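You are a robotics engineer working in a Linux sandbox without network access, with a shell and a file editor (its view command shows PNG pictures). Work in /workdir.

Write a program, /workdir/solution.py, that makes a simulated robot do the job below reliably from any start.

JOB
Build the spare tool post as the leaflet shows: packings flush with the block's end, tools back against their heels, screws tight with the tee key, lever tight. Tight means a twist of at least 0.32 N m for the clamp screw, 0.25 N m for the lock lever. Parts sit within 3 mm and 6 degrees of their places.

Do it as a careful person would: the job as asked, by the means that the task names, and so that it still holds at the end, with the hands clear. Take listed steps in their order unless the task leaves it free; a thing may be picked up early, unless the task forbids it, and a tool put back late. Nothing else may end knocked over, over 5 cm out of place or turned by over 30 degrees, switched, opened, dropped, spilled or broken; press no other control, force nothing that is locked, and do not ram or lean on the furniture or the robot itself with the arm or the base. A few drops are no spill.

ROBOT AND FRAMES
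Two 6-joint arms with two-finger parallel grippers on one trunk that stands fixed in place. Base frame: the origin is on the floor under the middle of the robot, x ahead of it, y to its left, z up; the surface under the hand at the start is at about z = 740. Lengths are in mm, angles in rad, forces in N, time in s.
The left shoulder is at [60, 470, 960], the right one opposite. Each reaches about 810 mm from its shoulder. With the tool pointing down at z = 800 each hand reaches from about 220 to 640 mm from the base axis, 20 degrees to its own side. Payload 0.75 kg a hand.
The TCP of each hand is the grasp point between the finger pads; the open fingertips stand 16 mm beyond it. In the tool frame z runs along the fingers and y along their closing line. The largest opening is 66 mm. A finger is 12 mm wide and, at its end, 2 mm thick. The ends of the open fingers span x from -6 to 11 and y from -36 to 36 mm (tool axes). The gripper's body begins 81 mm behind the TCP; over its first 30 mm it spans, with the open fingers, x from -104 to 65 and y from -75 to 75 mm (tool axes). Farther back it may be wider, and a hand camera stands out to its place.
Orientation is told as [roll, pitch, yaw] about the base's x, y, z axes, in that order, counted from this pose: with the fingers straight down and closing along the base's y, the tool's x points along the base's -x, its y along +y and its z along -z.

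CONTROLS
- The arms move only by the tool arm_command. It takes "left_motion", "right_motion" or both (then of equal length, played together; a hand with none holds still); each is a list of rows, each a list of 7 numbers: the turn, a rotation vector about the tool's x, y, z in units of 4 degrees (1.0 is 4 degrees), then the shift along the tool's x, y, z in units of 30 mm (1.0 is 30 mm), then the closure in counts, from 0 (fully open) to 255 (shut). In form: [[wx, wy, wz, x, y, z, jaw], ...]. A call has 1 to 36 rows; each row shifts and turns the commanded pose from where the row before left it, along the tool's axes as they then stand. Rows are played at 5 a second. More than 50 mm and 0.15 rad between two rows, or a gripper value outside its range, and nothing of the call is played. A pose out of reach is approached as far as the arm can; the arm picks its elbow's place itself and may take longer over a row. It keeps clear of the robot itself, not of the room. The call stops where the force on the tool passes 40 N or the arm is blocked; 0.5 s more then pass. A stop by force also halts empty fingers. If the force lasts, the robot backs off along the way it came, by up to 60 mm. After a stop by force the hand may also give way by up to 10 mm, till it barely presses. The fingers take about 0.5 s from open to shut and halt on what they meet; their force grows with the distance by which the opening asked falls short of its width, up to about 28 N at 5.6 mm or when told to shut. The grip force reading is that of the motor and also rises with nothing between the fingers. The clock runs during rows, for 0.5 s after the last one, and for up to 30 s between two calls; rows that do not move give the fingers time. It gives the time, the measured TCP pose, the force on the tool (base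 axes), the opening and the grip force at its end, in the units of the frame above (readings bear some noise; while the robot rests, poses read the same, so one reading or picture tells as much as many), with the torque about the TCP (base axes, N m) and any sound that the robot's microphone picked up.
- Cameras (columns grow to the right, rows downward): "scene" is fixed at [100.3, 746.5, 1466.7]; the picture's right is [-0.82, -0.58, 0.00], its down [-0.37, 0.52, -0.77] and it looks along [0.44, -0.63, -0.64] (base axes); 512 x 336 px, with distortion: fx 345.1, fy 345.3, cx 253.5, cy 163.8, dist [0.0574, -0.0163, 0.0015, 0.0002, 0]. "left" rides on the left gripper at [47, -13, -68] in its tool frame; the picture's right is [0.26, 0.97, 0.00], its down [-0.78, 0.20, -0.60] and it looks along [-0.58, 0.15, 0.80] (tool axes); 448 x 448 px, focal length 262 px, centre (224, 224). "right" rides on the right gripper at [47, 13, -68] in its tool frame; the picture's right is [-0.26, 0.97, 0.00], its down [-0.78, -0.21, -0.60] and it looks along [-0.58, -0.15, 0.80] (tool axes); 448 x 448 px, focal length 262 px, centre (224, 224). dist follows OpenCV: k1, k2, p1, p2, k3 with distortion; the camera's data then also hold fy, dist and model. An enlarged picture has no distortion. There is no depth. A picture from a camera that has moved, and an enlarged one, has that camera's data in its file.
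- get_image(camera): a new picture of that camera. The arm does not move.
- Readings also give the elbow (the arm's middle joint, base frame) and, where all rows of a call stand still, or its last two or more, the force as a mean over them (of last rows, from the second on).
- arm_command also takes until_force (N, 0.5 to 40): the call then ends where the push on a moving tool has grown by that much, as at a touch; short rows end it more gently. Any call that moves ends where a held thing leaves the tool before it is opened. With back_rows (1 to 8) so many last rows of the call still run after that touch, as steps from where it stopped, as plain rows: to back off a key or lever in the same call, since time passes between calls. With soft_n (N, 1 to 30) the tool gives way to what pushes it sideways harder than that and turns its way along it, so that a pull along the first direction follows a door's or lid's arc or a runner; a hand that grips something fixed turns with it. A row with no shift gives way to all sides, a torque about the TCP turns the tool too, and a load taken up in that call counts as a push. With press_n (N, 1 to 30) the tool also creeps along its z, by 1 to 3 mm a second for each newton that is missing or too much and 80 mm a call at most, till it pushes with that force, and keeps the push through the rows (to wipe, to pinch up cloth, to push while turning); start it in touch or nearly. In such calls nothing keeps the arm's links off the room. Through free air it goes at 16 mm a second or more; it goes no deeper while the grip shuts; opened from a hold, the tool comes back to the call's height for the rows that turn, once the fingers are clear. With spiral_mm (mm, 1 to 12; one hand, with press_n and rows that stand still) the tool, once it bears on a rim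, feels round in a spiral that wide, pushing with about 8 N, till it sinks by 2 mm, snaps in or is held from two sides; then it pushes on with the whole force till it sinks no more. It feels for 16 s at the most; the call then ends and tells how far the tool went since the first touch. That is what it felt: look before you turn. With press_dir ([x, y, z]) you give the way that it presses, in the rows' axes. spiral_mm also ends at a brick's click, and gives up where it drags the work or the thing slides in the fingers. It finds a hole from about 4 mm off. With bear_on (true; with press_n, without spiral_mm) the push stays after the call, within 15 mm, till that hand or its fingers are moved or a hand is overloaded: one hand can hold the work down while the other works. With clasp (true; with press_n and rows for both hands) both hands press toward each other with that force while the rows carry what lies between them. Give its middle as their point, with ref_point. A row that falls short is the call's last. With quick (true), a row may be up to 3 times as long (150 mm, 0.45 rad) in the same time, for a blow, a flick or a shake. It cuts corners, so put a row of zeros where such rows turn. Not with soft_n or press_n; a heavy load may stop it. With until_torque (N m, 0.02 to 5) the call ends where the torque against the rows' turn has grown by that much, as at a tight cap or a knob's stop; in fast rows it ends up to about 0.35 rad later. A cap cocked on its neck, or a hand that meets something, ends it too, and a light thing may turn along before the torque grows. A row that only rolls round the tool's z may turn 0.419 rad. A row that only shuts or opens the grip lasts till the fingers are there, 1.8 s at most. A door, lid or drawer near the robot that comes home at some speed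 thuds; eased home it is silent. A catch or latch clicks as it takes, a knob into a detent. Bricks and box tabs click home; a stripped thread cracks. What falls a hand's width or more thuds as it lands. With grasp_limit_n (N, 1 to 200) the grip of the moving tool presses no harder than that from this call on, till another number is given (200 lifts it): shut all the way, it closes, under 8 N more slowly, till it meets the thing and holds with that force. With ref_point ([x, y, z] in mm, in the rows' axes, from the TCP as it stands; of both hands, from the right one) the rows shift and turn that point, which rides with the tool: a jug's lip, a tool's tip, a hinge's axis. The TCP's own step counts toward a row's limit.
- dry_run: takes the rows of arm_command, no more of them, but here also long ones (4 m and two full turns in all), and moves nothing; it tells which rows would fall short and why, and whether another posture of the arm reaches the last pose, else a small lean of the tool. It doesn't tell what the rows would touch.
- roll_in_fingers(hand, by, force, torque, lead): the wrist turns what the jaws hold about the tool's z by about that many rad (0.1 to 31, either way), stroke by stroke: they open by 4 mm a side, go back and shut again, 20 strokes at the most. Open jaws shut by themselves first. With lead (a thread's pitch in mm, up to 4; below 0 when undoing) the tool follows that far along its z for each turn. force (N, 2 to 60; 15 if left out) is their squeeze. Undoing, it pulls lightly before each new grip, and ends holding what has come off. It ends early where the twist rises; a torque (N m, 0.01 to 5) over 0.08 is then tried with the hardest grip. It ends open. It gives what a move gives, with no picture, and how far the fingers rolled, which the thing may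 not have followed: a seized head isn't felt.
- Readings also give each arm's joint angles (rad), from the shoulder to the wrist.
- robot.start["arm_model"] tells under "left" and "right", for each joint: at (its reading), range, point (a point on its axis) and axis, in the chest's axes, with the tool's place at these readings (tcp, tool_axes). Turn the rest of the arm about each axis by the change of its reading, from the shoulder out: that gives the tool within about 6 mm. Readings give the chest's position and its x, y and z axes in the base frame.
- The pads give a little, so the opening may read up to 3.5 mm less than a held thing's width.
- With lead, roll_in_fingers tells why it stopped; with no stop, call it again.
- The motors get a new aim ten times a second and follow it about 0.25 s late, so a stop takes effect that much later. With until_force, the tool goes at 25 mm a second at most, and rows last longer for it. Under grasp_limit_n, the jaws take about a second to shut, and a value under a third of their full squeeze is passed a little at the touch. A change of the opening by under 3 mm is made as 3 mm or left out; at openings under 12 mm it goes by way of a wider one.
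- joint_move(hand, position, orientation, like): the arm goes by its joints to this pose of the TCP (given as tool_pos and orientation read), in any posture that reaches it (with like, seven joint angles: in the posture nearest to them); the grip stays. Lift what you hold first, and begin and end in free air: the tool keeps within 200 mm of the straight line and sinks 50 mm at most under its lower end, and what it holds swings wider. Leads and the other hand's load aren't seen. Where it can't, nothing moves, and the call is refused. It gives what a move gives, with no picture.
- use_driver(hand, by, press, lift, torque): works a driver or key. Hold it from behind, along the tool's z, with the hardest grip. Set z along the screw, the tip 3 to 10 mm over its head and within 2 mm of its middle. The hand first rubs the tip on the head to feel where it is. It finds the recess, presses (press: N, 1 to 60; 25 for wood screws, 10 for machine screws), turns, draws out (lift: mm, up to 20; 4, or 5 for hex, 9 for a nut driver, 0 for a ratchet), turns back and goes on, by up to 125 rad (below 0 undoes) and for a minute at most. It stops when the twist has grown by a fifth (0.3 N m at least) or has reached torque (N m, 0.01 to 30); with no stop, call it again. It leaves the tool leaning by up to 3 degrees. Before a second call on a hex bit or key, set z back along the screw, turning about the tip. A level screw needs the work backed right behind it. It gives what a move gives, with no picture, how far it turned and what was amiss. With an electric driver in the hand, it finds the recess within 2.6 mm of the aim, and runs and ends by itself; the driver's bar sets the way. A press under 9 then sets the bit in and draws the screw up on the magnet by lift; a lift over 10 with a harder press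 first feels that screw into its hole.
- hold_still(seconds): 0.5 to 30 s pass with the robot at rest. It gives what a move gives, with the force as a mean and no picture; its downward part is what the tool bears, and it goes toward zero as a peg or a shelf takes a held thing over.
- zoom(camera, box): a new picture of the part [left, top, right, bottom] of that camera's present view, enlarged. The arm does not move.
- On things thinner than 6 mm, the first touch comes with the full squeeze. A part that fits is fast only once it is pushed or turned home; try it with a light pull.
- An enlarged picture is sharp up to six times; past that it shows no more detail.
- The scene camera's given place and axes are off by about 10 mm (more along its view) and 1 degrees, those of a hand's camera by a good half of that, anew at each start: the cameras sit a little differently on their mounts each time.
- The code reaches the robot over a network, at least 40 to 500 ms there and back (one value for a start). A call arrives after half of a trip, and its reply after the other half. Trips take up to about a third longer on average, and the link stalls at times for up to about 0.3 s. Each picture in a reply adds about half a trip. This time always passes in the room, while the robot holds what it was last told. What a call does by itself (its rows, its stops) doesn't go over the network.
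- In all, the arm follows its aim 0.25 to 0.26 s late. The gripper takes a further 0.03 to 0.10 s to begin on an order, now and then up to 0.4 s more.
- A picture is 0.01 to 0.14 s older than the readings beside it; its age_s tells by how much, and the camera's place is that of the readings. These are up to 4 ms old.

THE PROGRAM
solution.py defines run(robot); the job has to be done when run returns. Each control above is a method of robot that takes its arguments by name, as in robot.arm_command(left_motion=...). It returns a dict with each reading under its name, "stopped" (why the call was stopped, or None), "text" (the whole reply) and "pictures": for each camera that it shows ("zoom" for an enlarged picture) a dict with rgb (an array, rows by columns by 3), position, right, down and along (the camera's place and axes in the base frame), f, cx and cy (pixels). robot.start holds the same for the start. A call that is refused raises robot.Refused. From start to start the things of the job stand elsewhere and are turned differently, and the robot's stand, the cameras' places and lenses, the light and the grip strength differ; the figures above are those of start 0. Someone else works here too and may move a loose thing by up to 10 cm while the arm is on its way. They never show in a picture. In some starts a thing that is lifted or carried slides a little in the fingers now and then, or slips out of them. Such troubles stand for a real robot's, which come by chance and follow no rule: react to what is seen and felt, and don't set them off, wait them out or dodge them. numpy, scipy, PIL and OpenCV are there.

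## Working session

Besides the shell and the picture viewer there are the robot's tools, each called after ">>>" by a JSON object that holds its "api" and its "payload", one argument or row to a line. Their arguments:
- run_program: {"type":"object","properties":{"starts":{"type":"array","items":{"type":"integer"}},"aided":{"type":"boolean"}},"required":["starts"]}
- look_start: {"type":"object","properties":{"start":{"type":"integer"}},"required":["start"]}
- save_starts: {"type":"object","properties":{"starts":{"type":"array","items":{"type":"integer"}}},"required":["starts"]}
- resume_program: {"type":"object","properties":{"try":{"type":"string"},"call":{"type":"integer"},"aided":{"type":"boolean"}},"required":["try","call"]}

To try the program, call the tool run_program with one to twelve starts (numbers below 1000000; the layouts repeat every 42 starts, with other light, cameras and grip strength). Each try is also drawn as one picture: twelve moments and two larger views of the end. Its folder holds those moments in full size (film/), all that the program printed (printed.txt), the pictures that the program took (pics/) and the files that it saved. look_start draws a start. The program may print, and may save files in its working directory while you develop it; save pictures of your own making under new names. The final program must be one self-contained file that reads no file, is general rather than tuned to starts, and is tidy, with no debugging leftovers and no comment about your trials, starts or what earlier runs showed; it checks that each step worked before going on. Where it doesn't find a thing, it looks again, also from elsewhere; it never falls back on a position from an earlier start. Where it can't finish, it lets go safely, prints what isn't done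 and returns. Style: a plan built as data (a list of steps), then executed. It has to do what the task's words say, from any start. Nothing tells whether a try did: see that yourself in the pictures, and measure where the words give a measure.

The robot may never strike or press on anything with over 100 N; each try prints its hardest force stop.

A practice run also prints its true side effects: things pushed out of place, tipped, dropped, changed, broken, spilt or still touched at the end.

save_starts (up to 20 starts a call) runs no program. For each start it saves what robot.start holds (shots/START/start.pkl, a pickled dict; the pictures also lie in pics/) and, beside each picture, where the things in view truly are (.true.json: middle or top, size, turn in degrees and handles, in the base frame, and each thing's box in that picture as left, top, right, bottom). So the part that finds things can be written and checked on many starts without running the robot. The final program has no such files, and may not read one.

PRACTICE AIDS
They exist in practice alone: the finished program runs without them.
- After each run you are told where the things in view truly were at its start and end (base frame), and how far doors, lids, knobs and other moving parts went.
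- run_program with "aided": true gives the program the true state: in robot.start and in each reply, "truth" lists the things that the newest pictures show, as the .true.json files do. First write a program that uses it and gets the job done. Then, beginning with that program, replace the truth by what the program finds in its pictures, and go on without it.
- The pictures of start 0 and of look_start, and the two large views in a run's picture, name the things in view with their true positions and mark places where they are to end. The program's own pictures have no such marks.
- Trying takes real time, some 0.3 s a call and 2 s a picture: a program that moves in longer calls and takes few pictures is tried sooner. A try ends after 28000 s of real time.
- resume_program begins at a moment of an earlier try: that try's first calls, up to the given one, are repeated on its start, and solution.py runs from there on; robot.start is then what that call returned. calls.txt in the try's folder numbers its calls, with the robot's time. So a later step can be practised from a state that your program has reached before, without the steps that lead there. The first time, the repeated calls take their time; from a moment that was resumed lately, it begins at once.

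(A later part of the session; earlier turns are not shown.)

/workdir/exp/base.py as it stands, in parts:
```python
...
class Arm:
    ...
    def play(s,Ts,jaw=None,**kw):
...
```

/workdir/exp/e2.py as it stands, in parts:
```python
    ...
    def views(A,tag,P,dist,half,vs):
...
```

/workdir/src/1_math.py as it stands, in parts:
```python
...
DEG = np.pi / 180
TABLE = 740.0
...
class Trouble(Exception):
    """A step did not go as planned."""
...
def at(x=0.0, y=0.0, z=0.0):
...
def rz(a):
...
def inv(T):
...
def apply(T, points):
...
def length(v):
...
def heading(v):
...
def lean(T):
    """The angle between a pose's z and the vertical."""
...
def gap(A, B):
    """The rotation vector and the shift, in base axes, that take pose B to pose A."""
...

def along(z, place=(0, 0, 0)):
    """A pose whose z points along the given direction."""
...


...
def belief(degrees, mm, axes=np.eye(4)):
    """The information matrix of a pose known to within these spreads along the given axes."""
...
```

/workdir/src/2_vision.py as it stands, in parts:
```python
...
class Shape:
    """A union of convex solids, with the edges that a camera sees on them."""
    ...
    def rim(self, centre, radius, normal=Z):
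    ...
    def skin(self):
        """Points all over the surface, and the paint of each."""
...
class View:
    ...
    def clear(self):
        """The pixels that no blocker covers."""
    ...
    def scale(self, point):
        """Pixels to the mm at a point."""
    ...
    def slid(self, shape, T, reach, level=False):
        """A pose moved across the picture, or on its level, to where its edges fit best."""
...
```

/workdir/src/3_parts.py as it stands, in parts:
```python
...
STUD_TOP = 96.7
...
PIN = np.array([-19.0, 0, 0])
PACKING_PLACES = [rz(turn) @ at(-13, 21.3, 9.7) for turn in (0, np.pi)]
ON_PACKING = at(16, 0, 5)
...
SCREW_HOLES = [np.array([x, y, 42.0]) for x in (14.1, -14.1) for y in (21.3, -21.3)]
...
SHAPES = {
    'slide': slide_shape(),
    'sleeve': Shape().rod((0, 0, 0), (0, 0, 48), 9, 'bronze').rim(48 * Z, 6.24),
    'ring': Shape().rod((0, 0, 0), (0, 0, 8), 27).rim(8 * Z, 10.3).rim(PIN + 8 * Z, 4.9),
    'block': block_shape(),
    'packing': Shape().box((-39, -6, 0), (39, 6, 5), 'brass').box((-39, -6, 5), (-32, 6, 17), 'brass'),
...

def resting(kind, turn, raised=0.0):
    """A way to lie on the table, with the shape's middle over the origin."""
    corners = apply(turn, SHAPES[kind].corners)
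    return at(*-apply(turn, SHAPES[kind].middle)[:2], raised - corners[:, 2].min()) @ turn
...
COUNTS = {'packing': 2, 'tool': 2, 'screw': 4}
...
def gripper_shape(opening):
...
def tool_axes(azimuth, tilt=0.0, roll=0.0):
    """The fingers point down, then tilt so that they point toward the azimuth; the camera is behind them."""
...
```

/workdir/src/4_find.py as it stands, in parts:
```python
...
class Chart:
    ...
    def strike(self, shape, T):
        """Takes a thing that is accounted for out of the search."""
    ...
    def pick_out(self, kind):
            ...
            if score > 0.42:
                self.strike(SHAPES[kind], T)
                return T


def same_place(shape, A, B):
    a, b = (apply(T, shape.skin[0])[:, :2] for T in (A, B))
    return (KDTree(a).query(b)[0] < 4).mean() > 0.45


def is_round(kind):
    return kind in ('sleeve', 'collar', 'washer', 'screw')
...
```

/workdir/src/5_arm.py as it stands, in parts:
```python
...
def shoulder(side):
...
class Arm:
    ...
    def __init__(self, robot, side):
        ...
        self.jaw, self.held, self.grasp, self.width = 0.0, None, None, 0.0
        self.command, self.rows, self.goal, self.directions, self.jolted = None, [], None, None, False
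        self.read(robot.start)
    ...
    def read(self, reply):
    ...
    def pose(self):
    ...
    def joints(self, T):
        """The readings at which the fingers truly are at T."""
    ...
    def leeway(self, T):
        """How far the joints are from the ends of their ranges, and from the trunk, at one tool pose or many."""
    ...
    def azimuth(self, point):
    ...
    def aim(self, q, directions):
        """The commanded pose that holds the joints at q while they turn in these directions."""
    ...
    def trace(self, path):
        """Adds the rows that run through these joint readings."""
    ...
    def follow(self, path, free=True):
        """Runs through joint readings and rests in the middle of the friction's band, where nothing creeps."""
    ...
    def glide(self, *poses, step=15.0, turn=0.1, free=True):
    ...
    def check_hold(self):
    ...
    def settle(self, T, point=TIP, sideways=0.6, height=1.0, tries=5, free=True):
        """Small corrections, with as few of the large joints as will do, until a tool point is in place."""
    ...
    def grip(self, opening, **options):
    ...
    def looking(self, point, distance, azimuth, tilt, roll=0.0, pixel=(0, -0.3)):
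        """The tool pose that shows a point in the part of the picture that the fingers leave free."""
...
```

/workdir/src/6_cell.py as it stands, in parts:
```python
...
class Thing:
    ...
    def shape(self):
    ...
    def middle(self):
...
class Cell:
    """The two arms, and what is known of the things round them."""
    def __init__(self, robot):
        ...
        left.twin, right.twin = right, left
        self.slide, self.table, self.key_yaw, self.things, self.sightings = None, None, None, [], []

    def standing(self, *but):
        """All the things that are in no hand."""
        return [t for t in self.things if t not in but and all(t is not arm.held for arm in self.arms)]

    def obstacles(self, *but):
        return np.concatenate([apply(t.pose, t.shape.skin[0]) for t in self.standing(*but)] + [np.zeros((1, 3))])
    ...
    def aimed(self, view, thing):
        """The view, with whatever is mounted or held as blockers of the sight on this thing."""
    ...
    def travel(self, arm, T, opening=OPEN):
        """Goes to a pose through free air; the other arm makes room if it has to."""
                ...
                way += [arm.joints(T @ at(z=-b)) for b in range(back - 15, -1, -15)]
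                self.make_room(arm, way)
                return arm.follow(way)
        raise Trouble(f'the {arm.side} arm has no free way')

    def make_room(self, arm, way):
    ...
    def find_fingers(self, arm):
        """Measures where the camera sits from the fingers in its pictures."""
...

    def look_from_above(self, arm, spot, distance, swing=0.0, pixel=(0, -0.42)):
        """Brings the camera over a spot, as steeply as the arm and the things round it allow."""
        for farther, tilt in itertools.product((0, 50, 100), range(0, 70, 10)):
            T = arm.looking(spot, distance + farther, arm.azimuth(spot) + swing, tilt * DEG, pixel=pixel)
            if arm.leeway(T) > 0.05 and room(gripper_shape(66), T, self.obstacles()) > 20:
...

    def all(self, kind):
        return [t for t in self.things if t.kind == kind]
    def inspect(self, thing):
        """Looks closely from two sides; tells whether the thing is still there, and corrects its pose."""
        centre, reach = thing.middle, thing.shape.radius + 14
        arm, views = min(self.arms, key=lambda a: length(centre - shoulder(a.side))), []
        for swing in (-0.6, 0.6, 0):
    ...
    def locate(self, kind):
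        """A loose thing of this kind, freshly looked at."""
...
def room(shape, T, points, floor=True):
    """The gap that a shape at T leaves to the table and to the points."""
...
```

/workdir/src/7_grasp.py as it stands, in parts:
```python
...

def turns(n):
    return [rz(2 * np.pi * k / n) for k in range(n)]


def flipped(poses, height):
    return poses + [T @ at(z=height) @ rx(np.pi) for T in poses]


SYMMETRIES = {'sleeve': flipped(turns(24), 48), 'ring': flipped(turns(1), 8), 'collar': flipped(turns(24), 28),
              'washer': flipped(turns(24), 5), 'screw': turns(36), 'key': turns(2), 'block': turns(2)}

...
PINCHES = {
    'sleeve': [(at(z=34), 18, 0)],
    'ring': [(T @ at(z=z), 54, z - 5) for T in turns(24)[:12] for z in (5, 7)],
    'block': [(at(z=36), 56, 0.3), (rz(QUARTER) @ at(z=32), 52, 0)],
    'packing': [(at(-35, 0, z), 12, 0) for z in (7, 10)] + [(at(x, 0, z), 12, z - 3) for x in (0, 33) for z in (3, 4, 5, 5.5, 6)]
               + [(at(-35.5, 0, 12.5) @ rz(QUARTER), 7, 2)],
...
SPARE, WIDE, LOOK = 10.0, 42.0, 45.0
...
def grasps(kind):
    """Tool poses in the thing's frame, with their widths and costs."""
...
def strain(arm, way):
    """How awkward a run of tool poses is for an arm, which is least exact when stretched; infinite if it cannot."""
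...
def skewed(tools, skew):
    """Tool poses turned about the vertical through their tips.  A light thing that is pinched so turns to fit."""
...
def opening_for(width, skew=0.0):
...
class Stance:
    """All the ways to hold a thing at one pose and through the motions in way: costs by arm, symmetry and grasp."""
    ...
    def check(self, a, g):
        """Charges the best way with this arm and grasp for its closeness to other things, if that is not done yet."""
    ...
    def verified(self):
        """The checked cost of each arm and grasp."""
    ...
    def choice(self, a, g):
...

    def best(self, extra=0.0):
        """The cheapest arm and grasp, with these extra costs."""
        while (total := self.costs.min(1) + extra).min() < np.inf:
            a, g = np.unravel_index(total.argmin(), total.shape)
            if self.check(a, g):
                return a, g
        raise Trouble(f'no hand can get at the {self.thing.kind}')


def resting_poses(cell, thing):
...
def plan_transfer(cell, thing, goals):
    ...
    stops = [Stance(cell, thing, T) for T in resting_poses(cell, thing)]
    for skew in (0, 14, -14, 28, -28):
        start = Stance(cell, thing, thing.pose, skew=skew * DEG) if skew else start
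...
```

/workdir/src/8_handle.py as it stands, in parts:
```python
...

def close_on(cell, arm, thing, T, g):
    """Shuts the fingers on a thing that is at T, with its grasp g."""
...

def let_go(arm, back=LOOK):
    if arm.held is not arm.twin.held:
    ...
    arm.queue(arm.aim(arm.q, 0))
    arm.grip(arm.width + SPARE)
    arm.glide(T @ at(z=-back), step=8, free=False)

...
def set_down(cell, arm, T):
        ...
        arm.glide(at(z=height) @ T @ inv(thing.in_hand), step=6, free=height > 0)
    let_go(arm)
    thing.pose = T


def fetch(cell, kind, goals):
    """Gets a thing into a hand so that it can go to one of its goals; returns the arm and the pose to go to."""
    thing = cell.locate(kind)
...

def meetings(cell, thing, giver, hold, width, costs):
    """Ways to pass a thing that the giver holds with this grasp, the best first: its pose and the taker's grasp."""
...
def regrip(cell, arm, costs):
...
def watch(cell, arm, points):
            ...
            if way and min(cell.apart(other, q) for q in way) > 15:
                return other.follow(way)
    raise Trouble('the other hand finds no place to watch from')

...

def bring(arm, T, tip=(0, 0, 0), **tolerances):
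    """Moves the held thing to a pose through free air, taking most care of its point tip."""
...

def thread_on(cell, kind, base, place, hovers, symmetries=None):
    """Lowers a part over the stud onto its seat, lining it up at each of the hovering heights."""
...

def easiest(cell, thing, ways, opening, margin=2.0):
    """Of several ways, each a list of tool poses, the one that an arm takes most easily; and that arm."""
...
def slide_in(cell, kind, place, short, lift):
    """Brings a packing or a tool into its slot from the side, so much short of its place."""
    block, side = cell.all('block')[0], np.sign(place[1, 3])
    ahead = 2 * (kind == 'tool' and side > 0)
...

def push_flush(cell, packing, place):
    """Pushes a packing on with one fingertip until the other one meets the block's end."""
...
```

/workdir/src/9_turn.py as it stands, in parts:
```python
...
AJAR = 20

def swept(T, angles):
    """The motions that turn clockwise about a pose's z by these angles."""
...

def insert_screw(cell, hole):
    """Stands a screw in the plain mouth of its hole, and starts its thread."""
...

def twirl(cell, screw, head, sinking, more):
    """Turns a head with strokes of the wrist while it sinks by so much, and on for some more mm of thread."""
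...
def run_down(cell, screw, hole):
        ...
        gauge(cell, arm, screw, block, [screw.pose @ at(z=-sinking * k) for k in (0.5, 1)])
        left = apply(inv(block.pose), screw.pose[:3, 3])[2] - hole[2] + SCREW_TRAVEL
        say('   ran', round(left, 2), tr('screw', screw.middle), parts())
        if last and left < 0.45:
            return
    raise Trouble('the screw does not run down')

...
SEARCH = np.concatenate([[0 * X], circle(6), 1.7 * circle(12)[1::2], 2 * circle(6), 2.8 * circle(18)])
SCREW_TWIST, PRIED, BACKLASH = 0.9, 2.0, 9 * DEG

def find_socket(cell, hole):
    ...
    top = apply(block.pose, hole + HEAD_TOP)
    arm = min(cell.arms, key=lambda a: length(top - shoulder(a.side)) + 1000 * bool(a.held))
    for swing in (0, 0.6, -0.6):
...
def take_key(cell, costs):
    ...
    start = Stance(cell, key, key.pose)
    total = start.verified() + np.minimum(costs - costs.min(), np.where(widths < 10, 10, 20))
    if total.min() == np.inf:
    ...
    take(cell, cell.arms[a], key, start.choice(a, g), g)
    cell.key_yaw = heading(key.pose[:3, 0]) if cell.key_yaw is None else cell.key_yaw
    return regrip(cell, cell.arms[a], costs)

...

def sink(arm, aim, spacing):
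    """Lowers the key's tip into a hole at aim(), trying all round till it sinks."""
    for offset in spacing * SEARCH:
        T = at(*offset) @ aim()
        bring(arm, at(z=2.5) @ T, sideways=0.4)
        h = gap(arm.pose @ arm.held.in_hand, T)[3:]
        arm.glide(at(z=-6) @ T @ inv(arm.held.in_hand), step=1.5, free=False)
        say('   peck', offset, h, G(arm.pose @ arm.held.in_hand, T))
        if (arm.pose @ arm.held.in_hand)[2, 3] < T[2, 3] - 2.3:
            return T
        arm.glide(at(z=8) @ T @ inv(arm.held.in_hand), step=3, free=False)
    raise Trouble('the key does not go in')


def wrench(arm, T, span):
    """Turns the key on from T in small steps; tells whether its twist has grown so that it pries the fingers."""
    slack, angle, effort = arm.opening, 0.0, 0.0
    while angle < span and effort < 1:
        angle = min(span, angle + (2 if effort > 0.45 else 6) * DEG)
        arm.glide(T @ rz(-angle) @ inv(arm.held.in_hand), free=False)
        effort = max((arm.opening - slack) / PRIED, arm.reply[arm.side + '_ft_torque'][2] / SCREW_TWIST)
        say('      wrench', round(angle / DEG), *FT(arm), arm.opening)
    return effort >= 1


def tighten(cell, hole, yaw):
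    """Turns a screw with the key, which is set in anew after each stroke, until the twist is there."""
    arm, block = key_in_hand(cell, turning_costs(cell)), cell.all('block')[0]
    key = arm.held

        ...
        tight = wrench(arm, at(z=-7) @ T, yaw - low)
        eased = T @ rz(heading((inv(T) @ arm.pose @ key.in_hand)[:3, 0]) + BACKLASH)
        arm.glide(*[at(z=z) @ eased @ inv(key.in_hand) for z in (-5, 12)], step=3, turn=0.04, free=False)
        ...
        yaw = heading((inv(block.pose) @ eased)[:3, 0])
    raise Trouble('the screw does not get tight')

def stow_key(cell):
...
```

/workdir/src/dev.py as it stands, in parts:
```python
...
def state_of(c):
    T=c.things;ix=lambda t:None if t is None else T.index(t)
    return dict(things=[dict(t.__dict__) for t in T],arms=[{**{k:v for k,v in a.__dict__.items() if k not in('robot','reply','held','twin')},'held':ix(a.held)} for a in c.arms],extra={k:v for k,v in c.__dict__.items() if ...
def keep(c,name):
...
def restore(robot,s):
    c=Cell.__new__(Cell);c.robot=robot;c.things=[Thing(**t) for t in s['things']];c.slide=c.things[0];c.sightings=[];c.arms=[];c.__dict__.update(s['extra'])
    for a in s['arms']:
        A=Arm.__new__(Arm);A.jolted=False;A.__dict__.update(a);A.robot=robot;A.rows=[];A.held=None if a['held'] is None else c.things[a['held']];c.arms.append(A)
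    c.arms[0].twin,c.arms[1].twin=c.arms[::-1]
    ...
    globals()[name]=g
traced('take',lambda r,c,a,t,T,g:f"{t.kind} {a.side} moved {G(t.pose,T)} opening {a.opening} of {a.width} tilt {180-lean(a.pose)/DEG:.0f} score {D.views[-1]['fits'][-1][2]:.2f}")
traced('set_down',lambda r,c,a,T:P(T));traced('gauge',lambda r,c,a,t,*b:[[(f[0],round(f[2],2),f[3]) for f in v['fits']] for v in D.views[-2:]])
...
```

```bash
cd /workdir && cat > tmp/ed.py <<'E'
def sub(f,a,b,n=1):
    f='/workdir/src/'+f;s=open(f).read(); assert s.count(a)>=1,(f,a); open(f,'w').write(s.replace(a,b) if n==0 else s.replace(a,b,n))
def cut(f,a,b,new):
    f='/workdir/src/'+f;s=open(f).read(); i=s.index(a); j=s.index(b,i) if b else len(s); open(f,'w').write(s[:i]+new+s[j:])
E
python - <<'E'
exec(open('/workdir/tmp/ed.py').read())
g,h,t,c,a,f='7_grasp.py','8_handle.py','9_turn.py','6_cell.py','5_arm.py','4_find.py'
sub(g,"for skew in (0, 14, -14, 28, -28):","for skew in (0, 14, -14, 28, -28, 42, -42, 56, -56, 70, -70):")
# ---- finding
sub(f,"""                self.strike(SHAPES[kind], T)
                return T
""","""                self.strike(SHAPES[kind], T)
                return turned_to_hole(T, self.views) if kind == 'ring' else T


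def turned_to_hole(T, views):
    \"\"\"A ring's pose, turned to where the views show its pin hole.\"\"\"
    fits = [refine(PIN_HOLE, T @ turn, belief(0.1, 1.0), views, (3, 2, 1.3)) for turn in turns(36)]
    hole = apply(inv(T) @ max(fits, key=lambda f: f.score).pose, PIN)
    return T @ rz(heading(-hole))
""")
sub('3_parts.py',"""

def resting(kind""","""PIN_HOLE = Shape().rim(PIN + 8 * Z, 4.9)


def resting(kind""")
sub('3_parts.py',"""}
PIN_HOLE""","""}
PIN_HOLE""")
sub(g,"""def turns(n):
    return [rz(2 * np.pi * k / n) for k in range(n)]


""","")
sub('1_math.py',"""def along(z""","""def turns(n):
    return [rz(2 * np.pi * k / n) for k in range(n)]


def swept(T, angles):
    \"\"\"The motions that turn clockwise about a pose's z by these angles.\"\"\"
    return [T @ rz(-angle) @ inv(T) for angle in angles]


def along(z""")
cut(t,"def swept","def insert_screw","")
# ---- arm, cell
sub(a,"self.command, self.rows, self.goal, self.directions, self.jolted = None, [], None, None, False","self.command, self.rows, self.goal, self.directions = None, [], None, None\n        self.jolted, self.way_out = False, None")
sub(c,"""        self.slide, self.table, self.key_yaw, self.things, self.sightings = None, None, None, [], []
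""","""        self.slide, self.table, self.key_yaw, self.things, self.sightings = None, None, None, [], []
        self.fitted, self.sockets = {}, {}

    @property
    def block(self):
        return self.all('block')[0]
""")
sub(c,"""                self.make_room(arm, way)
                return arm.follow(way)
""","""                self.make_room(arm, way)
                arm.way_out = T
                return arm.follow(way)
""")
sub(c,"""    def look_from_above(self, arm, spot, distance, swing=0.0, pixel=(0, -0.42)):""","""    def look_from_above(self, arm, spot, distance, swing=0.0, least_tilt=0):""")
sub(c,"""range(0, 70, 10)):
            T = arm.looking(spot, distance + farther, arm.azimuth(spot) + swing, tilt * DEG, pixel=pixel)""","""range(least_tilt, 70, 10)):
            T = arm.looking(spot, distance + farther, arm.azimuth(spot) + swing, tilt * DEG, pixel=(0, -0.42))""")
sub(c,"""    def all(self, kind):""","""    def nearest_arm(self, point):
        \"\"\"The arm that is nearest to a point, of those with an empty hand.\"\"\"
        return min(self.arms, key=lambda arm: length(point - shoulder(arm.side)) + 1000 * bool(arm.held))

    def all(self, kind):""")
sub(c,"arm, views = min(self.arms, key=lambda a: length(centre - shoulder(a.side))), []","arm, views = self.nearest_arm(centre), []")
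# ---- handling
cut(h,"def close_on","def let_go",'''def close_on(cell, arm, thing, T, g, skew=0.0):
    """Shuts the fingers on a thing that is at T, with its grasp g."""
    G, width = (column[g] for column in grasps(thing.kind)[:2])
    opening = opening_for(width, skew)
    cell.travel(arm, skewed(T @ G, skew) @ at(z=-LOOK), max(WIDE, opening))
    view = cell.aimed(cell.view(arm, apply(T, thing.shape.corners), 1.4), thing)
    start = view.slid(thing.shape, T, 4 * view.scale(T[:3, 3]), level=True)
    fit = refine(thing.shape, start, belief((0.7, 0.7, 3), (2, 2, 1)), [view], pivot=apply(start, thing.shape.middle))
    if fit.score < 0.3:
        raise Trouble(f'the {thing.kind} is not where it was')
    thing.pose, tool = fit.pose, skewed(fit.pose @ G, skew)
    arm.grip(opening)
    for back in (7, 0):
        arm.glide(tool @ at(z=-back), step=8)
        arm.settle(tool @ at(z=-back), sideways=1.2, height=1.0)
    arm.grip(0, grasp_limit_n=200)
    if skew:
        arm.grip(0)
    arm.held, arm.grasp, arm.width, thing.in_hand = thing, g, width, inv(G)
    arm.check_hold()


def take(cell, stance, a, g):
    """Lifts a thing out of its stance, and off the stud if it is on it."""
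    arm, thing = cell.arms[a], stance.thing
    close_on(cell, arm, thing, stance.choice(a, g), g, stance.skew)
    x, y, z = apply(inv(cell.slide.pose), thing.pose[:3, 3])
    arm.glide(at(z=max(45, STUD_TOP + 10 - z) if np.hypot(x, y) < 10 else 45) @ arm.pose, step=8, free=False)
    arm.check_hold()
    return arm


''')
sub(h,"    arm.grip(arm.width + SPARE)\n    arm.glide(T @","    arm.grip(opening_for(arm.width))\n    arm.glide(T @")
cut(h,"def fetch","def meetings",'''def move_aside(cell, thing):
    """Sets a loose thing down on a free part of the table."""
    start, a, g, end = plan_transfer(cell, thing, [Stance(cell, thing, T) for T in resting_poses(cell, thing)])
    set_down(cell, take(cell, start, a, g), end.choice(a, g))


def covering(cell, thing):
    """A loose part that lies on this thing, or None."""
    for other in cell.standing(thing):
        if other.kind in PINCHES and not other.mounted and other.middle[2] > thing.middle[2] + 2:
            if room(thing.shape, thing.pose, apply(other.pose, other.shape.skin[0]), floor=False) < 2.5:
                return other


def fetch(cell, kind, goals):
    """Gets a thing into a hand so that it can go to one of its goals; returns the arm and the pose to go to."""
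    thing = cell.locate(kind)
    if (other := covering(cell, thing)) and cell.inspect(other):
        move_aside(cell, other)
        thing = cell.locate(kind)
    for _ in range(4):
        start, a, g, end = plan_transfer(cell, thing, stances := goals(thing))
        arm = take(cell, start, a, g)
        if end in stances:
            return arm, end.choice(a, g)
        set_down(cell, arm, end.choice(a, g))
        if not cell.inspect(thing):
            break
    raise Trouble(f'the {kind} could not be taken the right way round')


''')
sub(h,"""                return other.follow(way)
""","""                other.way_out = T
                return other.follow(way)
""")
sub(h,"""def bring(arm""",'''def examine(cell, thing, base, guesses=()):
    """Brings both cameras to a thing on the post and measures it."""
    arm = cell.nearest_arm(thing.middle + 5 * (thing.middle - cell.slide.pose[:3, 3]) * Y)
    if not cell.look_from_above(arm, thing.middle, 200, least_tilt=30):
        raise Trouble(f'no camera gets a view of the {thing.kind}')
    gauge(cell, arm, thing, base, guesses)


def bring(arm''')
cut(h,"def thread_on","def easiest",'''def shift(cell, thing, motion):
    """Takes hold of a thing on the post and moves it a little."""
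    stance = Stance(cell, thing, thing.pose, [motion], turns(1))
    a, g = stance.best()
    arm = cell.arms[a]
    close_on(cell, arm, thing, thing.pose, g)
    arm.glide(motion @ arm.pose, step=2, free=False)
    let_go(arm)
    return arm


def thread_on(cell, kind, base, height, hovers):
    """Lowers a part over the stud onto its seat, lining it up at each of the hovering heights."""
    seat = cell.slide.pose @ at(z=height)
    arm, seat = fetch(cell, kind, lambda t: [Stance(cell, t, seat, [at(z=h) for h in (hovers[-1] / 2, *hovers)])])
    thing = arm.held
    cell.travel(arm, at(z=hovers[0] + 6) @ seat @ inv(thing.in_hand))
    for hover, below in zip(hovers, [*hovers[1:], 0]):
        for _ in range(5):
            gauge(cell, arm, thing, cell.slide)
            if base is not cell.slide:
                seat[:2, 3] = base.pose[:2, 3]
            off = gap(at(z=hover) @ seat, thing.pose)
            bring(arm, at(z=hover) @ seat)
            say('   hover', kind, hover, off[:3] / DEG, off[3:], 'left', gap(at(z=hover) @ seat, arm.pose @ thing.in_hand)[3:])
            if length(off[3:5]) > 3 or length(off[:3]) > 3 * DEG:
                continue
            arm.glide(at(z=hover - 12) @ seat @ inv(thing.in_hand), step=3, free=False)
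            say('   entry', gap(at(z=hover - 12) @ seat, arm.pose @ thing.in_hand)[3:], arm.reply[arm.side + '_contact_force'])
            if (arm.pose @ thing.in_hand)[2, 3] < seat[2, 3] + hover - 7:
                break
            bring(arm, at(z=hover + 2) @ seat)
        else:
            raise Trouble(f'the {kind} does not go on')
        arm.glide(at(z=below + 2 * (below > 0)) @ seat @ inv(thing.in_hand), step=6, free=False)
    for turn in (0, 5, -5):
        gauge(cell, arm, thing, cell.slide)
        say('   seated', G(thing.pose, seat), arm.reply[arm.side + '_contact_force'])
        if is_round(kind) or thing.pose[2, 3] < seat[2, 3] + 4:
            break
        bring(arm, at(z=18 - height) @ seat @ rz(turn * DEG))
        arm.glide(at(z=-2) @ seat @ rz(turn * DEG) @ inv(thing.in_hand), step=3, free=False)
    released = arm.pose @ thing.in_hand
    let_go(arm)
    thing.pose = seat
    gauge(cell, arm, thing, cell.slide, [released])
    say('   released', G(thing.pose, seat), tr(kind, thing.middle))
    if length(thing.pose[:3, 3] - seat[:3, 3]) > 3.5:
        raise Trouble(f'the {kind} is not on its seat')
    thing.mounted, thing.pose = True, thing.pose @ max(SYMMETRIES[kind], key=lambda turn: np.trace(thing.pose @ turn))
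    return thing


''')
sub(h,"cell.all('block')[0]","cell.block",0);sub(t,"cell.all('block')[0]","cell.block",0)
sub(h,"""    let_go(arm)
    thing.mounted = True
    gauge(cell, arm, thing, block)
    say('   released', G(thing.pose, seat()), tr(kind, thing.middle), tr('block', block.middle))
    return thing
""","""    let_go(arm)
    thing.mounted = True
    return thing
""")
cut(h,"def push_flush",None,'''def push_flush(cell, packing, short):
    """Pushes a packing on with one fingertip until the other one meets the block's end."""
    ways = [[cell.block.pose @ at(-26 - back, -15, 12.4) @ tool_axes(0, tilt * DEG) @ at(2.1, 0, -16)
             for back in (short + 12, short + 4, 3)] for tilt in range(35, 70, 5)]
    arm, k = easiest(cell, packing, ways, 14)
    cell.travel(arm, ways[k][0], 14)
    before = cell.block.pose
    gauge(cell, arm, packing, cell.block)
    _, near, end = cell.block.pose @ inv(before) @ ways[k]
    arm.glide(near, step=5)
    arm.settle(near, height=0.6)
    arm.glide(at(4) @ end, step=2.5, free=False)
    arm.glide(at(-20, 0, 15) @ end, free=False)
    return arm


def push_to_heel(cell, tool, short):
    """Takes a tool by the last of its shank and slides it back toward its packing's heel."""
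    holds = [at(32, 0, 8) @ tool_axes(np.pi, tilt * DEG) @ at(2.1, 0, -16) for tilt in range(35, 70, 5)]
    arm, k = easiest(cell, tool, [[tool.pose @ at(x) @ H for x in (12, 0, -short)] for H in holds], 18, 1.0)
    cell.travel(arm, tool.pose @ at(12) @ holds[k], 20)
    gauge(cell, arm, tool, cell.block)
    arm.glide(tool.pose @ holds[k], step=4)
    arm.settle(tool.pose @ holds[k])
    arm.grip(0, grasp_limit_n=18)
    arm.glide(at(*-(short + 0.2) * tool.pose[:3, 0]) @ arm.pose, step=2, free=False)
    arm.grip(20)
    arm.glide(at(-20, 0, 15) @ arm.pose, free=False)
    return arm


def set_right(cell, kind, slot):
    """Measures a packing or a tool in its slot, and moves it until it is in its place."""
    thing, block = cell.fitted[kind, slot], cell.block
    examine(cell, thing, block)
    for attempt in range(5):
        place = block.pose @ PACKING_PLACES[slot]
        if kind == 'tool':
            place = place @ at(apply(inv(place), cell.fitted['packing', slot].pose[:3, 3])[0]) @ ON_PACKING
        off = gap(inv(place) @ thing.pose, np.eye(4))
        say('   off', kind, slot, off[:3] / DEG, off[3:], parts())
        slack = 1.0 + 0.3 * attempt
        if -slack - 0.5 < off[3] < slack and abs(off[4]) < slack + 0.6 and abs(off[2]) < 3 * DEG:
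            return
        if slot == 1 and off[3] >= slack:
            arm = (push_to_heel if kind == 'tool' else push_flush)(cell, thing, off[3])
        else:
            arm = shift(cell, thing, place @ inv(place @ at(*off[3:5]) @ rz(off[2])))
        gauge(cell, arm, thing, block, [place @ at(x) for x in np.arange(0, abs(off[3]), 4) * np.sign(off[3])])
    raise Trouble(f'the {kind} does not come to its place')
''')
# ---- threads
cut(t,"def insert_screw","def twirl",'''def start_thread(cell, kind, base, hole, lead_in):
    """Stands a screw or the lever in the plain mouth of its thread, and gives it a first part of a turn."""
    mouth, angles = base.pose @ at(*hole - lead_in * Z), np.arange(1, 5) * 12 * DEG
    arm, T = fetch(cell, kind, lambda t: [Stance(cell, t, mouth, [at(z=16), *swept(mouth, angles[:2])], turns(36))])
    thing, turn = arm.held, pose(inv(base.pose) @ T)

    def over(height):
        return base.pose @ at(*hole + height * Z) @ turn

    def free(U):
        return arm.leeway(U) > 0 and room(gripper_shape(round(arm.width + SPARE)), U, cell.obstacles()) > 0.8

    cell.travel(arm, over(16) @ inv(thing.in_hand))
    for _ in range(6):
        gauge(cell, arm, thing, base)
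        off = gap(over(3), thing.pose)
        say('   over', off[:3] / DEG, off[3:])
        bring(arm, over(3))
        if length(off[3:5]) > 2.5 or length(off[:3]) > 3 * DEG:
            continue
        for height in (-2, -lead_in - 1):
            arm.glide(over(height) @ inv(thing.in_hand), step=2, free=False)
            arm.settle(over(height) @ inv(thing.in_hand), thing.in_hand[:3, 3], 0.8, 1.6, tries=2, free=False)
        gauge(cell, arm, thing, base)
        say('   in', G(thing.pose, over(0)))
        if apply(inv(over(0)), thing.pose[:3, 3])[2] < 1.8 - lead_in:
            way = [over(-lead_in - 2) @ rz(-angle) @ inv(thing.in_hand) for angle in (0, *angles)]
            arm.glide(way[0], *itertools.takewhile(free, way[1:]), free=False)
            let_go(arm, 20)
            thing.mounted = True
            gauge(cell, arm, thing, base)
            say('   started', G(thing.pose, over(0)), tr(kind, thing.middle, 40))
            return thing
        bring(arm, over(5))
    raise Trouble(f'the {kind} does not go onto its thread')


def plan_strokes(cell, screw, head, sinking):
    """The arm, the tool pose at the start of the best stroke of the wrist round a head, and that stroke's angle."""
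    rolls, points, best = np.arange(-160, 161, 10) * DEG, cell.obstacles(screw), (0, None)
    points = points[(length(points - head) < 190) & (points[:, 2] > head[2] - 22)]
    for tilt, arm, swing in itertools.product(np.arange(5, 46, 5) * DEG, cell.arms, np.arange(-60, 61, 20) * DEG):
        T, worth = at(*head) @ tool_axes(arm.azimuth(head) + swing, tilt) @ at(z=-12.5), 1 - tilt / 2
        if 0.1 * worth < best[0] or arm.leeway(T) < 0.05 or arm.joints(T)[2] < 0.85:
            continue
        rolled = T @ np.array([rz(roll) for roll in rolls])
        fine = (arm.leeway(rolled) > 0.05) & (abs(rolled[:, 2, 1]) < 0.58)
        for z in (-sinking, 0):
            fine[fine] = [room(gripper_shape(AJAR), at(z=z) @ U, points) > 2.8 for U in rolled[fine]]
        turned = np.unwrap(heading(rolled[:, :3, 1].T))
        for first, span in itertools.product(range(len(rolls)), range(2, 15)):
            gain = (turned[first] - turned[min(first + span, len(rolls) - 1)]) / (span + 12) * worth
            if gain > best[0] and first + span < len(rolls) and fine[first:first + span + 1].all():
                best = gain, (arm, rolled[first], rolls[span] - rolls[0])
    if best[1] is None:
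        raise Trouble('no hand can turn the screw')
    return best[1]


''')
sub(t,"""    block, left = cell.block, SCREW_TRAVEL - LEAD_IN
    for _ in range(9):
        last = left < 2
""","""    block, last = cell.block, False
    for _ in range(10):
        left = apply(inv(block.pose), screw.pose[:3, 3])[2] - hole[2] + SCREW_TRAVEL
        say('   ran', round(left, 2), tr('screw', screw.middle), parts())
        if last and left < 0.45:
            return
        last = left < 2
""")
cut(t,"        left = apply(inv(block.pose), screw.pose[:3, 3])[2] - hole[2] + SCREW_TRAVEL\n        say('   ran', round(left, 2), tr('screw', screw.middle), parts())\n        if last and left < 0.45:\n            return\n    raise","    raise Trouble('the screw does not run down')","")
sub(t,"arm = min(cell.arms, key=lambda a: length(top - shoulder(a.side)) + 1000 * bool(a.held))","arm = cell.nearest_arm(top)")
sub(t,"SCREW_TWIST, PRIED, BACKLASH = 0.9, 2.0, 9 * DEG","SCREW_TWIST, PRIED, BACKLASH = 0.9, 2.0, 12 * DEG")
cut(t,"    total = start.verified()","    cell.key_yaw =","""    arm = take(cell, start, *start.best(np.minimum(costs - costs.min(), np.where(widths < 10, 10, 20))))
""")
sub(t,"return regrip(cell, cell.arms[a], costs)","return regrip(cell, arm, costs)")
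cut(t,"def sink","def wrench",'''def sink(arm, aim, spacing):
    """Lowers the key's tip into a hole at aim(), trying all round till it sinks."""
    for offset in spacing * SEARCH:
        T = at(*offset) @ aim()
        bring(arm, at(z=2.5) @ T, sideways=0.4)
        h = gap(arm.pose @ arm.held.in_hand, T)[3:]
        wiggle = [at(z=-7) @ T @ rz(turn * DEG) @ inv(arm.held.in_hand) for turn in (0, 6, -6, 0)]
        for way in (wiggle[:1], wiggle[1:]):
            arm.glide(*way, step=1.5, free=False)
            say('   peck', offset, h, G(arm.pose @ arm.held.in_hand, T))
            if (arm.pose @ arm.held.in_hand)[2, 3] < T[2, 3] - 2.8:
                return T
        draw_out(arm, T @ rz(-6 * DEG), 12 * DEG)
    raise Trouble('the key does not go in')


def draw_out(arm, T, easing):
    """Lifts the key out of a socket at T, turning it back so that it comes free."""
    for low, high in ((0, easing), (easing + 6 * DEG, 0), (-6 * DEG, easing)):
        way = [at(z=z) @ T @ rz(turn) for z, turn in ((-3, low), (3, (low + high) / 2), (10, high), (10, easing / 2))]
        arm.glide(*[U @ inv(arm.held.in_hand) for U in way], step=3, turn=0.05, free=False)
        arm.check_hold()
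        if (arm.pose @ arm.held.in_hand)[2, 3] > T[2, 3] + 5:
            return
        say('   stuck', G(arm.pose @ arm.held.in_hand, T))
    raise Trouble('the key sticks in the socket')


''')
cut(t,"        eased = T @ rz(heading","    raise Trouble('the screw does not get tight')","""        eased = T @ rz(heading((inv(T) @ arm.pose @ key.in_hand)[:3, 0]) + 8 * DEG * tight)
        draw_out(arm, eased, BACKLASH)
        if tight:
            return
        yaw = heading((inv(block.pose) @ eased)[:3, 0]) + BACKLASH
""")
sub(t,'''def tighten(cell, hole, yaw):''','''def tighten(cell, hole):''')
sub(t,"""    arm, block = key_in_hand(cell, turning_costs(cell)), cell.block
""","""    yaw, block = find_socket(cell, hole), cell.block
    arm = key_in_hand(cell, turning_costs(cell))
""")
open('/workdir/src/9_turn.py','a').write('''

def square_block(cell):
    """Turns the block, which the key has swung against its pin, back to the middle of its play."""
    tool, block = cell.fitted['tool', 0], cell.block
    examine(cell, tool, block)
    for _ in range(3):
        yaw = heading((inv(cell.slide.pose) @ block.pose)[:3, 0])
        say('   yaw', yaw / DEG, parts())
        if abs(yaw) < 2 * DEG:
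            return
        motion, = swept(block.pose, [1.3 * yaw])
        clamped = [(t, inv(block.pose) @ t.pose) for (kind, _), t in cell.fitted.items() if kind in COUNTS]
        gauge(cell, shift(cell, tool, motion), tool, block)
        for thing, place in clamped:
            thing.pose = block.pose @ place
    if abs(heading((inv(cell.slide.pose) @ block.pose)[:3, 0])) > 5.5 * DEG:
        raise Trouble('the block does not stand square')


# ---------------------------------------------------------------- the lever

LEVER_PITCH, LEVER_LEAD_IN, LEVER_SEAT, LEVER_TWIST = 1.5, 4.0, 83.6, 0.85


def crank(cell, lever, count):
    """Pushes the handle round with the shut fingers, for so many turns or until it resists."""
    here = inv(cell.slide.pose) @ lever.pose
    first, height = heading(here[:3, 0]) + 55 * DEG, here[2, 3]

    def pin(axes, angle):
        sunk = max(LEVER_SEAT, height - LEVER_PITCH * angle / (2 * np.pi))
        return at(*apply(cell.slide.pose @ rz(first - angle), (48, 0, sunk + 34.5))) @ axes @ at(-2, 0, 2)

    azimuths = {arm: arm.azimuth(cell.slide.pose[:3, 3]) for arm in cell.arms}
    options = [(arm, tool_axes(azimuths[arm], tilt * DEG), tilt) for arm in cell.arms for tilt in range(5, 60, 5)]
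    cost, arm, axes = min(((strain(arm, [pin(axes, a) for a in np.arange(12) * 30 * DEG]) + tilt / 12, arm, axes)
                           for arm, axes, tilt in options), key=lambda option: option[0])
    if cost == np.inf:
        raise Trouble('no hand can push the lever round')
    cell.travel(arm, pin(axes, 0) @ at(z=-45), 0)
    angles = np.arange(0, 2 * np.pi * count + 55 * DEG, 20 * DEG)
    cell.make_room(arm, [arm.joints(pin(axes, a)) for a in angles[:18]])
    arm.glide(pin(axes, 0), step=8)
    quick = 1 + max(0, int(18 * (height - LEVER_SEAT - 1.0) / LEVER_PITCH))
    for way in [angles[:quick], *angles[quick:, None]]:
        arm.follow([arm.joints(pin(axes, a)) for a in way], free=False)
        lag = gap(pin(axes, way[-1]), arm.pose)[3:]
        say('      crank', round(way[-1] / DEG), lag)
        if length(lag) > 14:
            break
    arm.glide(arm.pose @ at(z=-50), free=False)
    sunk = max(LEVER_SEAT, height - LEVER_PITCH * way[-1] / (2 * np.pi))
    lever.pose = cell.slide.pose @ at(z=sunk) @ rz(first - way[-1])
    gauge(cell, arm, lever, cell.slide, [lever.pose @ turn for turn in turns(18)] + [lever.pose @ at(z=height - sunk)])
    say('   cranked', P(inv(cell.slide.pose) @ lever.pose), tr('lever', lever.middle, 60))


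def run_lever_down(cell, lever):
    for _ in range(5):
        left = apply(inv(cell.slide.pose), lever.pose[:3, 3])[2] - LEVER_SEAT
        if left < 0.7:
            return
        crank(cell, lever, (left + 0.4) / LEVER_PITCH)
    raise Trouble('the lever does not run down')


def tighten_lever(cell, lever):
    """Pulls the handle round, grip after grip, until the twist about the stud is there."""
    by_handle = np.where(grasps('lever')[1] < 10, 0, np.inf)
    for _ in range(12):
        stances = {span: Stance(cell, lever, lever.pose, swept(lever.pose, np.linspace(0, span * DEG, 5)))
                   for span in (96, 72, 48, 24)}
        span = min(stances, key=lambda span: (stances[span].costs + by_handle).min() + 400 / span)
        a, g = stances[span].best(by_handle)
        arm, angle, twist_felt = cell.arms[a], 0, 0.0
        close_on(cell, arm, lever, lever.pose, g)
        T = lever.pose
        while angle < span and twist_felt < LEVER_TWIST:
            angle += 4 if twist_felt > LEVER_TWIST / 2 else 8
            arm.glide(T @ rz(-angle * DEG) @ inv(lever.in_hand), free=False)
            force, torque = (np.array(arm.reply[arm.side + reading]) for reading in ('_contact_force', '_ft_torque'))
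            twist_felt = torque[2] + np.cross(arm.pose[:3, 3] - T[:3, 3], force)[2] / 1000
            say('      pull', angle, round(twist_felt, 2), G(arm.pose @ lever.in_hand, T @ rz(-angle * DEG)), *FT(arm), arm.opening)
        arm.check_hold()
        let_go(arm)
        lever.pose = T @ rz(heading((inv(T) @ lever.pose)[:3, 0]))
        gauge(cell, arm, lever, cell.slide, [lever.pose @ rz(back * DEG) for back in (10, 20)])
        say('   pulled', P(inv(cell.slide.pose) @ lever.pose), tr('lever', lever.middle, 60))
        if twist_felt >= LEVER_TWIST:
            return
    raise Trouble('the lever does not get tight')
''')
open('/workdir/src/9_zplan.py','w').write('''

# ---------------------------------------------------------------- the steps of the job

def calibrate(cell):
    cell.sightings.clear()
    for arm in cell.arms:
        cell.find_fingers(arm)
        cell.travel(arm, cell.home(arm))
    for arm in cell.arms:
        cell.calibrate(arm)


def bring_within_reach(cell):
    """Moves the parts that the finished post would shield from both hands."""
    block = cell.slide.pose @ at(z=8)
    post = [Thing('block', block), Thing('collar', block @ at(z=42))]
    post += [Thing(kind, block @ place @ on) for place in PACKING_PLACES
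             for kind, on in (('packing', at()), ('tool', ON_PACKING))]
    for thing in cell.standing():
        if thing.kind in PINCHES and thing.kind != 'key' and length(thing.middle - cell.slide.middle) < 260:
            everything, cell.things = cell.things, [t for t in cell.things if t.kind not in PINCHES] + post
            stances = (Stance(cell, thing, thing.pose, skew=skew * DEG) for skew in (0, 28, -28, 56, -56))
            shielded = not any(stance.is_possible() for stance in stances)
            cell.things = everything
            if shielded and cell.inspect(thing):
                move_aside(cell, thing)


def put_on_stud(cell, kind, base, height, hovers):
    thread_on(cell, kind, cell.all(base)[0], height, hovers)


def put_in_slot(cell, kind, slot):
    if (kind, slot) not in cell.fitted:
        if kind == 'packing':
            cell.fitted[kind, slot] = slide_in(cell, kind, PACKING_PLACES[slot], 20 * slot, 4)
        else:
            cell.fitted[kind, slot] = slide_in(cell, kind, PACKING_PLACES[slot] @ ON_PACKING, 8 * slot, 2.3)
    set_right(cell, kind, slot)


def put_in_screw(cell, number):
    if ('screw', number) in cell.fitted:
        examine(cell, cell.fitted['screw', number], cell.block)
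    else:
        cell.fitted['screw', number] = start_thread(cell, 'screw', cell.block, SCREW_HOLES[number], LEAD_IN)
    run_down(cell, cell.fitted['screw', number], SCREW_HOLES[number])


def put_on_lever(cell):
    if ('lever', 0) in cell.fitted:
        lever = cell.fitted['lever', 0]
        examine(cell, lever, cell.slide, [lever.pose @ turn for turn in turns(18)])
    else:
        lever = cell.fitted['lever', 0] = start_thread(cell, 'lever', cell.slide, STUD_TOP * Z, LEVER_LEAD_IN)
    run_lever_down(cell, lever)
    tighten_lever(cell, lever)


def clear_hands(cell):
    for arm in cell.arms:
        cell.travel(arm, cell.home(arm))


SLOTS = [(kind, slot) for kind in ('packing', 'tool') for slot in (0, 1)]
PLAN = [
    ('calibrate the arms on the slide', calibrate),
    ('find the parts', Cell.survey),
    ('bring the parts within reach', bring_within_reach),
    ('put the sleeve on', put_on_stud, 'sleeve', 'slide', 0, [STUD_TOP + 3]),
    ('put the ring on', put_on_stud, 'ring', 'sleeve', 0, [STUD_TOP + 4, 51]),
    ('put the block on', put_on_stud, 'block', 'sleeve', 8, [96, 44]),
    *[(f'put {kind} {slot + 1} in', put_in_slot, kind, slot) for kind, slot in SLOTS],
    *[(f'run screw {number + 1} down', put_in_screw, number) for number in range(4)],
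    *[(f'check {kind} {slot + 1}', set_right, kind, slot) for kind, slot in SLOTS],
    *[(f'tighten screw {number + 1}', tighten, hole) for number, hole in enumerate(SCREW_HOLES)],
    ('put the key back', stow_key),
    ('square the block', square_block),
    ('put the collar on', put_on_stud, 'collar', 'slide', 50.3, [STUD_TOP - 47]),
    ('put the washer on', put_on_stud, 'washer', 'slide', 78.6, [STUD_TOP - 75]),
    ('put the lever on and tighten it', put_on_lever),
    ('take the hands away', clear_hands),
]
ATTEMPTS = 4


def back_out(cell, arm):
    """Frees a hand, and what it holds, from whatever they are close to."""
    arm.rows, points = [], cell.obstacles()
    if not arm.held:
        arm.grip(arm.opening + 6 * (arm.jaw > 250 and arm.opening > 2))
    load = room(arm.held.shape, arm.pose @ arm.held.in_hand, points) if arm.held else np.inf
    if min(load, room(gripper_shape(round(arm.opening)), arm.pose, points)) < 8:
        arm.glide(arm.way_out if arm.held else arm.pose @ at(z=-LOOK), step=6, free=False)


def lay_down(cell, arm):
    """Lays the held thing on the table: as it is meant to rest if the grasp allows that, else as it is held."""
    thing = arm.held
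    places = [T @ turn for T in resting_poses(cell, thing) for turn in SYMMETRIES.get(thing.kind, turns(1))]
    places += [at(*T[:2, 3], TABLE) @ turn @ resting(thing.kind, pose(arm.pose @ thing.in_hand))
               for T in resting_poses(cell, thing)[::12] for turn in turns(12)]
    tools = np.array(places) @ inv(thing.in_hand)
    costs = strain(arm, [tools, at(z=30) @ tools]) + 20 * (np.arange(len(places)) >= len(places) - 36)
    for k in costs.argsort()[:200]:
        if costs[k] < np.inf and room(gripper_shape(round(arm.width + SPARE)), tools[k], cell.obstacles()) > 0.5:
            cell.travel(arm, at(z=30) @ tools[k])
            arm.glide(tools[k], step=6, free=False)
            return let_go(arm)
    raise Trouble(f'there is no place to lay the {thing.kind} down')


def recover(cell, keep_key):
    """Brings both arms back to where any step can begin."""
    for arm in cell.arms:
        if arm.held and arm.held.mounted or arm.held and arm.held is arm.twin.held:
            let_go(arm)
        back_out(cell, arm)
    for arm in cell.arms:
        if arm.held and arm.held.kind != 'key':
            lay_down(cell, arm)
        elif arm.held and not keep_key:
            stow_key(cell)
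    for arm in cell.arms:
        if not arm.held:
            cell.travel(arm, cell.home(arm))


def attempt(robot, action, *arguments):
    """Tells whether an action went through; prints the reason if not."""
    try:
        action(*arguments)
        return True
    except (Trouble, robot.Refused) as trouble:
        print(f'{trouble}')
        say('   TROUBLE', traceback.format_exc(limit=-3))
        return False


def execute(robot, cell, plan):
    for number, (name, action, *arguments) in enumerate(plan):
        say('#####', name)
        for tries_left in reversed(range(ATTEMPTS)):
            if attempt(robot, action, cell, *arguments):
                break
            any(attempt(robot, recover, cell, tries_left > 0) for _ in range(3))
        else:
            print('Not done:', '; '.join(step[0] for step in plan[number:]))
            return
        keep(cell, PLAN.index(plan[number]))
    print('The tool post is built.')
''')
sub(g,'''    def best(self, extra=0.0):
        """The cheapest arm and grasp, with these extra costs."""
        while (total := self.costs.min(1) + extra).min() < np.inf:
            a, g = np.unravel_index(total.argmin(), total.shape)
            if self.check(a, g):
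                return a, g
        raise Trouble(f'no hand can get at the {self.thing.kind}')
''','''    def is_possible(self, extra=0.0):
        """Checks the cheapest ways, with these extra costs, until one stands."""
        while (total := self.costs.min(1) + extra).min() < np.inf:
            if self.check(*np.unravel_index(total.argmin(), total.shape)):
                return True
        return False

    def best(self, extra=0.0):
        """The cheapest arm and grasp."""
        if not self.is_possible(extra):
            raise Trouble(f'no hand can get at the {self.thing.kind}')
        return np.unravel_index((self.costs.min(1) + extra).argmin(), self.costs[:, 0].shape)
''')
sub('dev.py',"""traced('take',lambda r,c,a,t,T,g:f"{t.kind} {a.side} moved {G(t.pose,T)} opening {a.opening} of {a.width} tilt {180-lean(a.pose)/DEG:.0f} score {D.views[-1]['fits'][-1][2]:.2f}")""",
"""traced('take',lambda a,c,s,i,g:f"{s.thing.kind} {a.side} skew {s.skew/DEG:.0f} moved {G(s.thing.pose,s.choice(i,g))} opening {a.opening} of {a.width} tilt {180-lean(a.pose)/DEG:.0f} score {D.views[-1]['fits'][-1][2]:.2f}")""")
sub('dev.py',"extra={k:v for k,v in c.__dict__.items() if k not in('robot','arms','slide','things','sightings','watch')})","extra={k:v for k,v in c.__dict__.items() if k not in('robot','arms','slide','things','sightings','watch','fitted')},fitted={k:ix(v) for k,v in c.fitted.items()})")
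sub('dev.py',"c.__dict__.update(s['extra'])","c.__dict__.update(s['extra']);c.fitted={k:c.things[v] for k,v in s.get('fitted',{}).items()}")
sub('dev.py',"A.jolted=False;","A.jolted=False;A.way_out=None;")
sub('6_cell.py',"self.fitted, self.sockets = {}, {}","self.fitted = {}")
E
grep -n "SCREW_HOLES =" src/3_parts.py; sed -n '/^def run_down/,/^# ----/p' src/9_turn.py; sed -n '/^def take_key/,/^def key_in/p' src/9_turn.py
```

```text
10:SCREW_HOLES = [np.array([x, y, 42.0]) for x in (14.1, -14.1) for y in (21.3, -21.3)]
def run_down(cell, screw, hole):
    """Turns a screw with the fingers until it stands on the tool."""
    block, last = cell.block, False
    for _ in range(10):
        left = apply(inv(block.pose), screw.pose[:3, 3])[2] - hole[2] + SCREW_TRAVEL
        say('   ran', round(left, 2), tr('screw', screw.middle), parts())
        if last and left < 0.45:
            return
        last = left < 2
        sinking = max(left, 0) if last else 0.58 * left
        head = apply(block.pose, hole + (27 - SCREW_TRAVEL + max(left, 0)) * Z)
        arm = twirl(cell, screw, head, sinking, 0.6 * last)
        gauge(cell, arm, screw, block, [screw.pose @ at(z=-sinking * k) for k in (0.5, 1)])
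    raise Trouble('the screw does not run down')


# ---------------------------------------------------------------- the key
def take_key(cell, costs):
    """Takes the key and passes it on until it is held in a way that has a finite cost."""
    key, widths = cell.locate('key'), grasps('key')[1]
    start = Stance(cell, key, key.pose)
    arm = take(cell, start, *start.best(np.minimum(costs - costs.min(), np.where(widths < 10, 10, 20))))
    cell.key_yaw = heading(key.pose[:3, 0]) if cell.key_yaw is None else cell.key_yaw
    return regrip(cell, arm, costs)


def key_in_hand(cell, costs):
```

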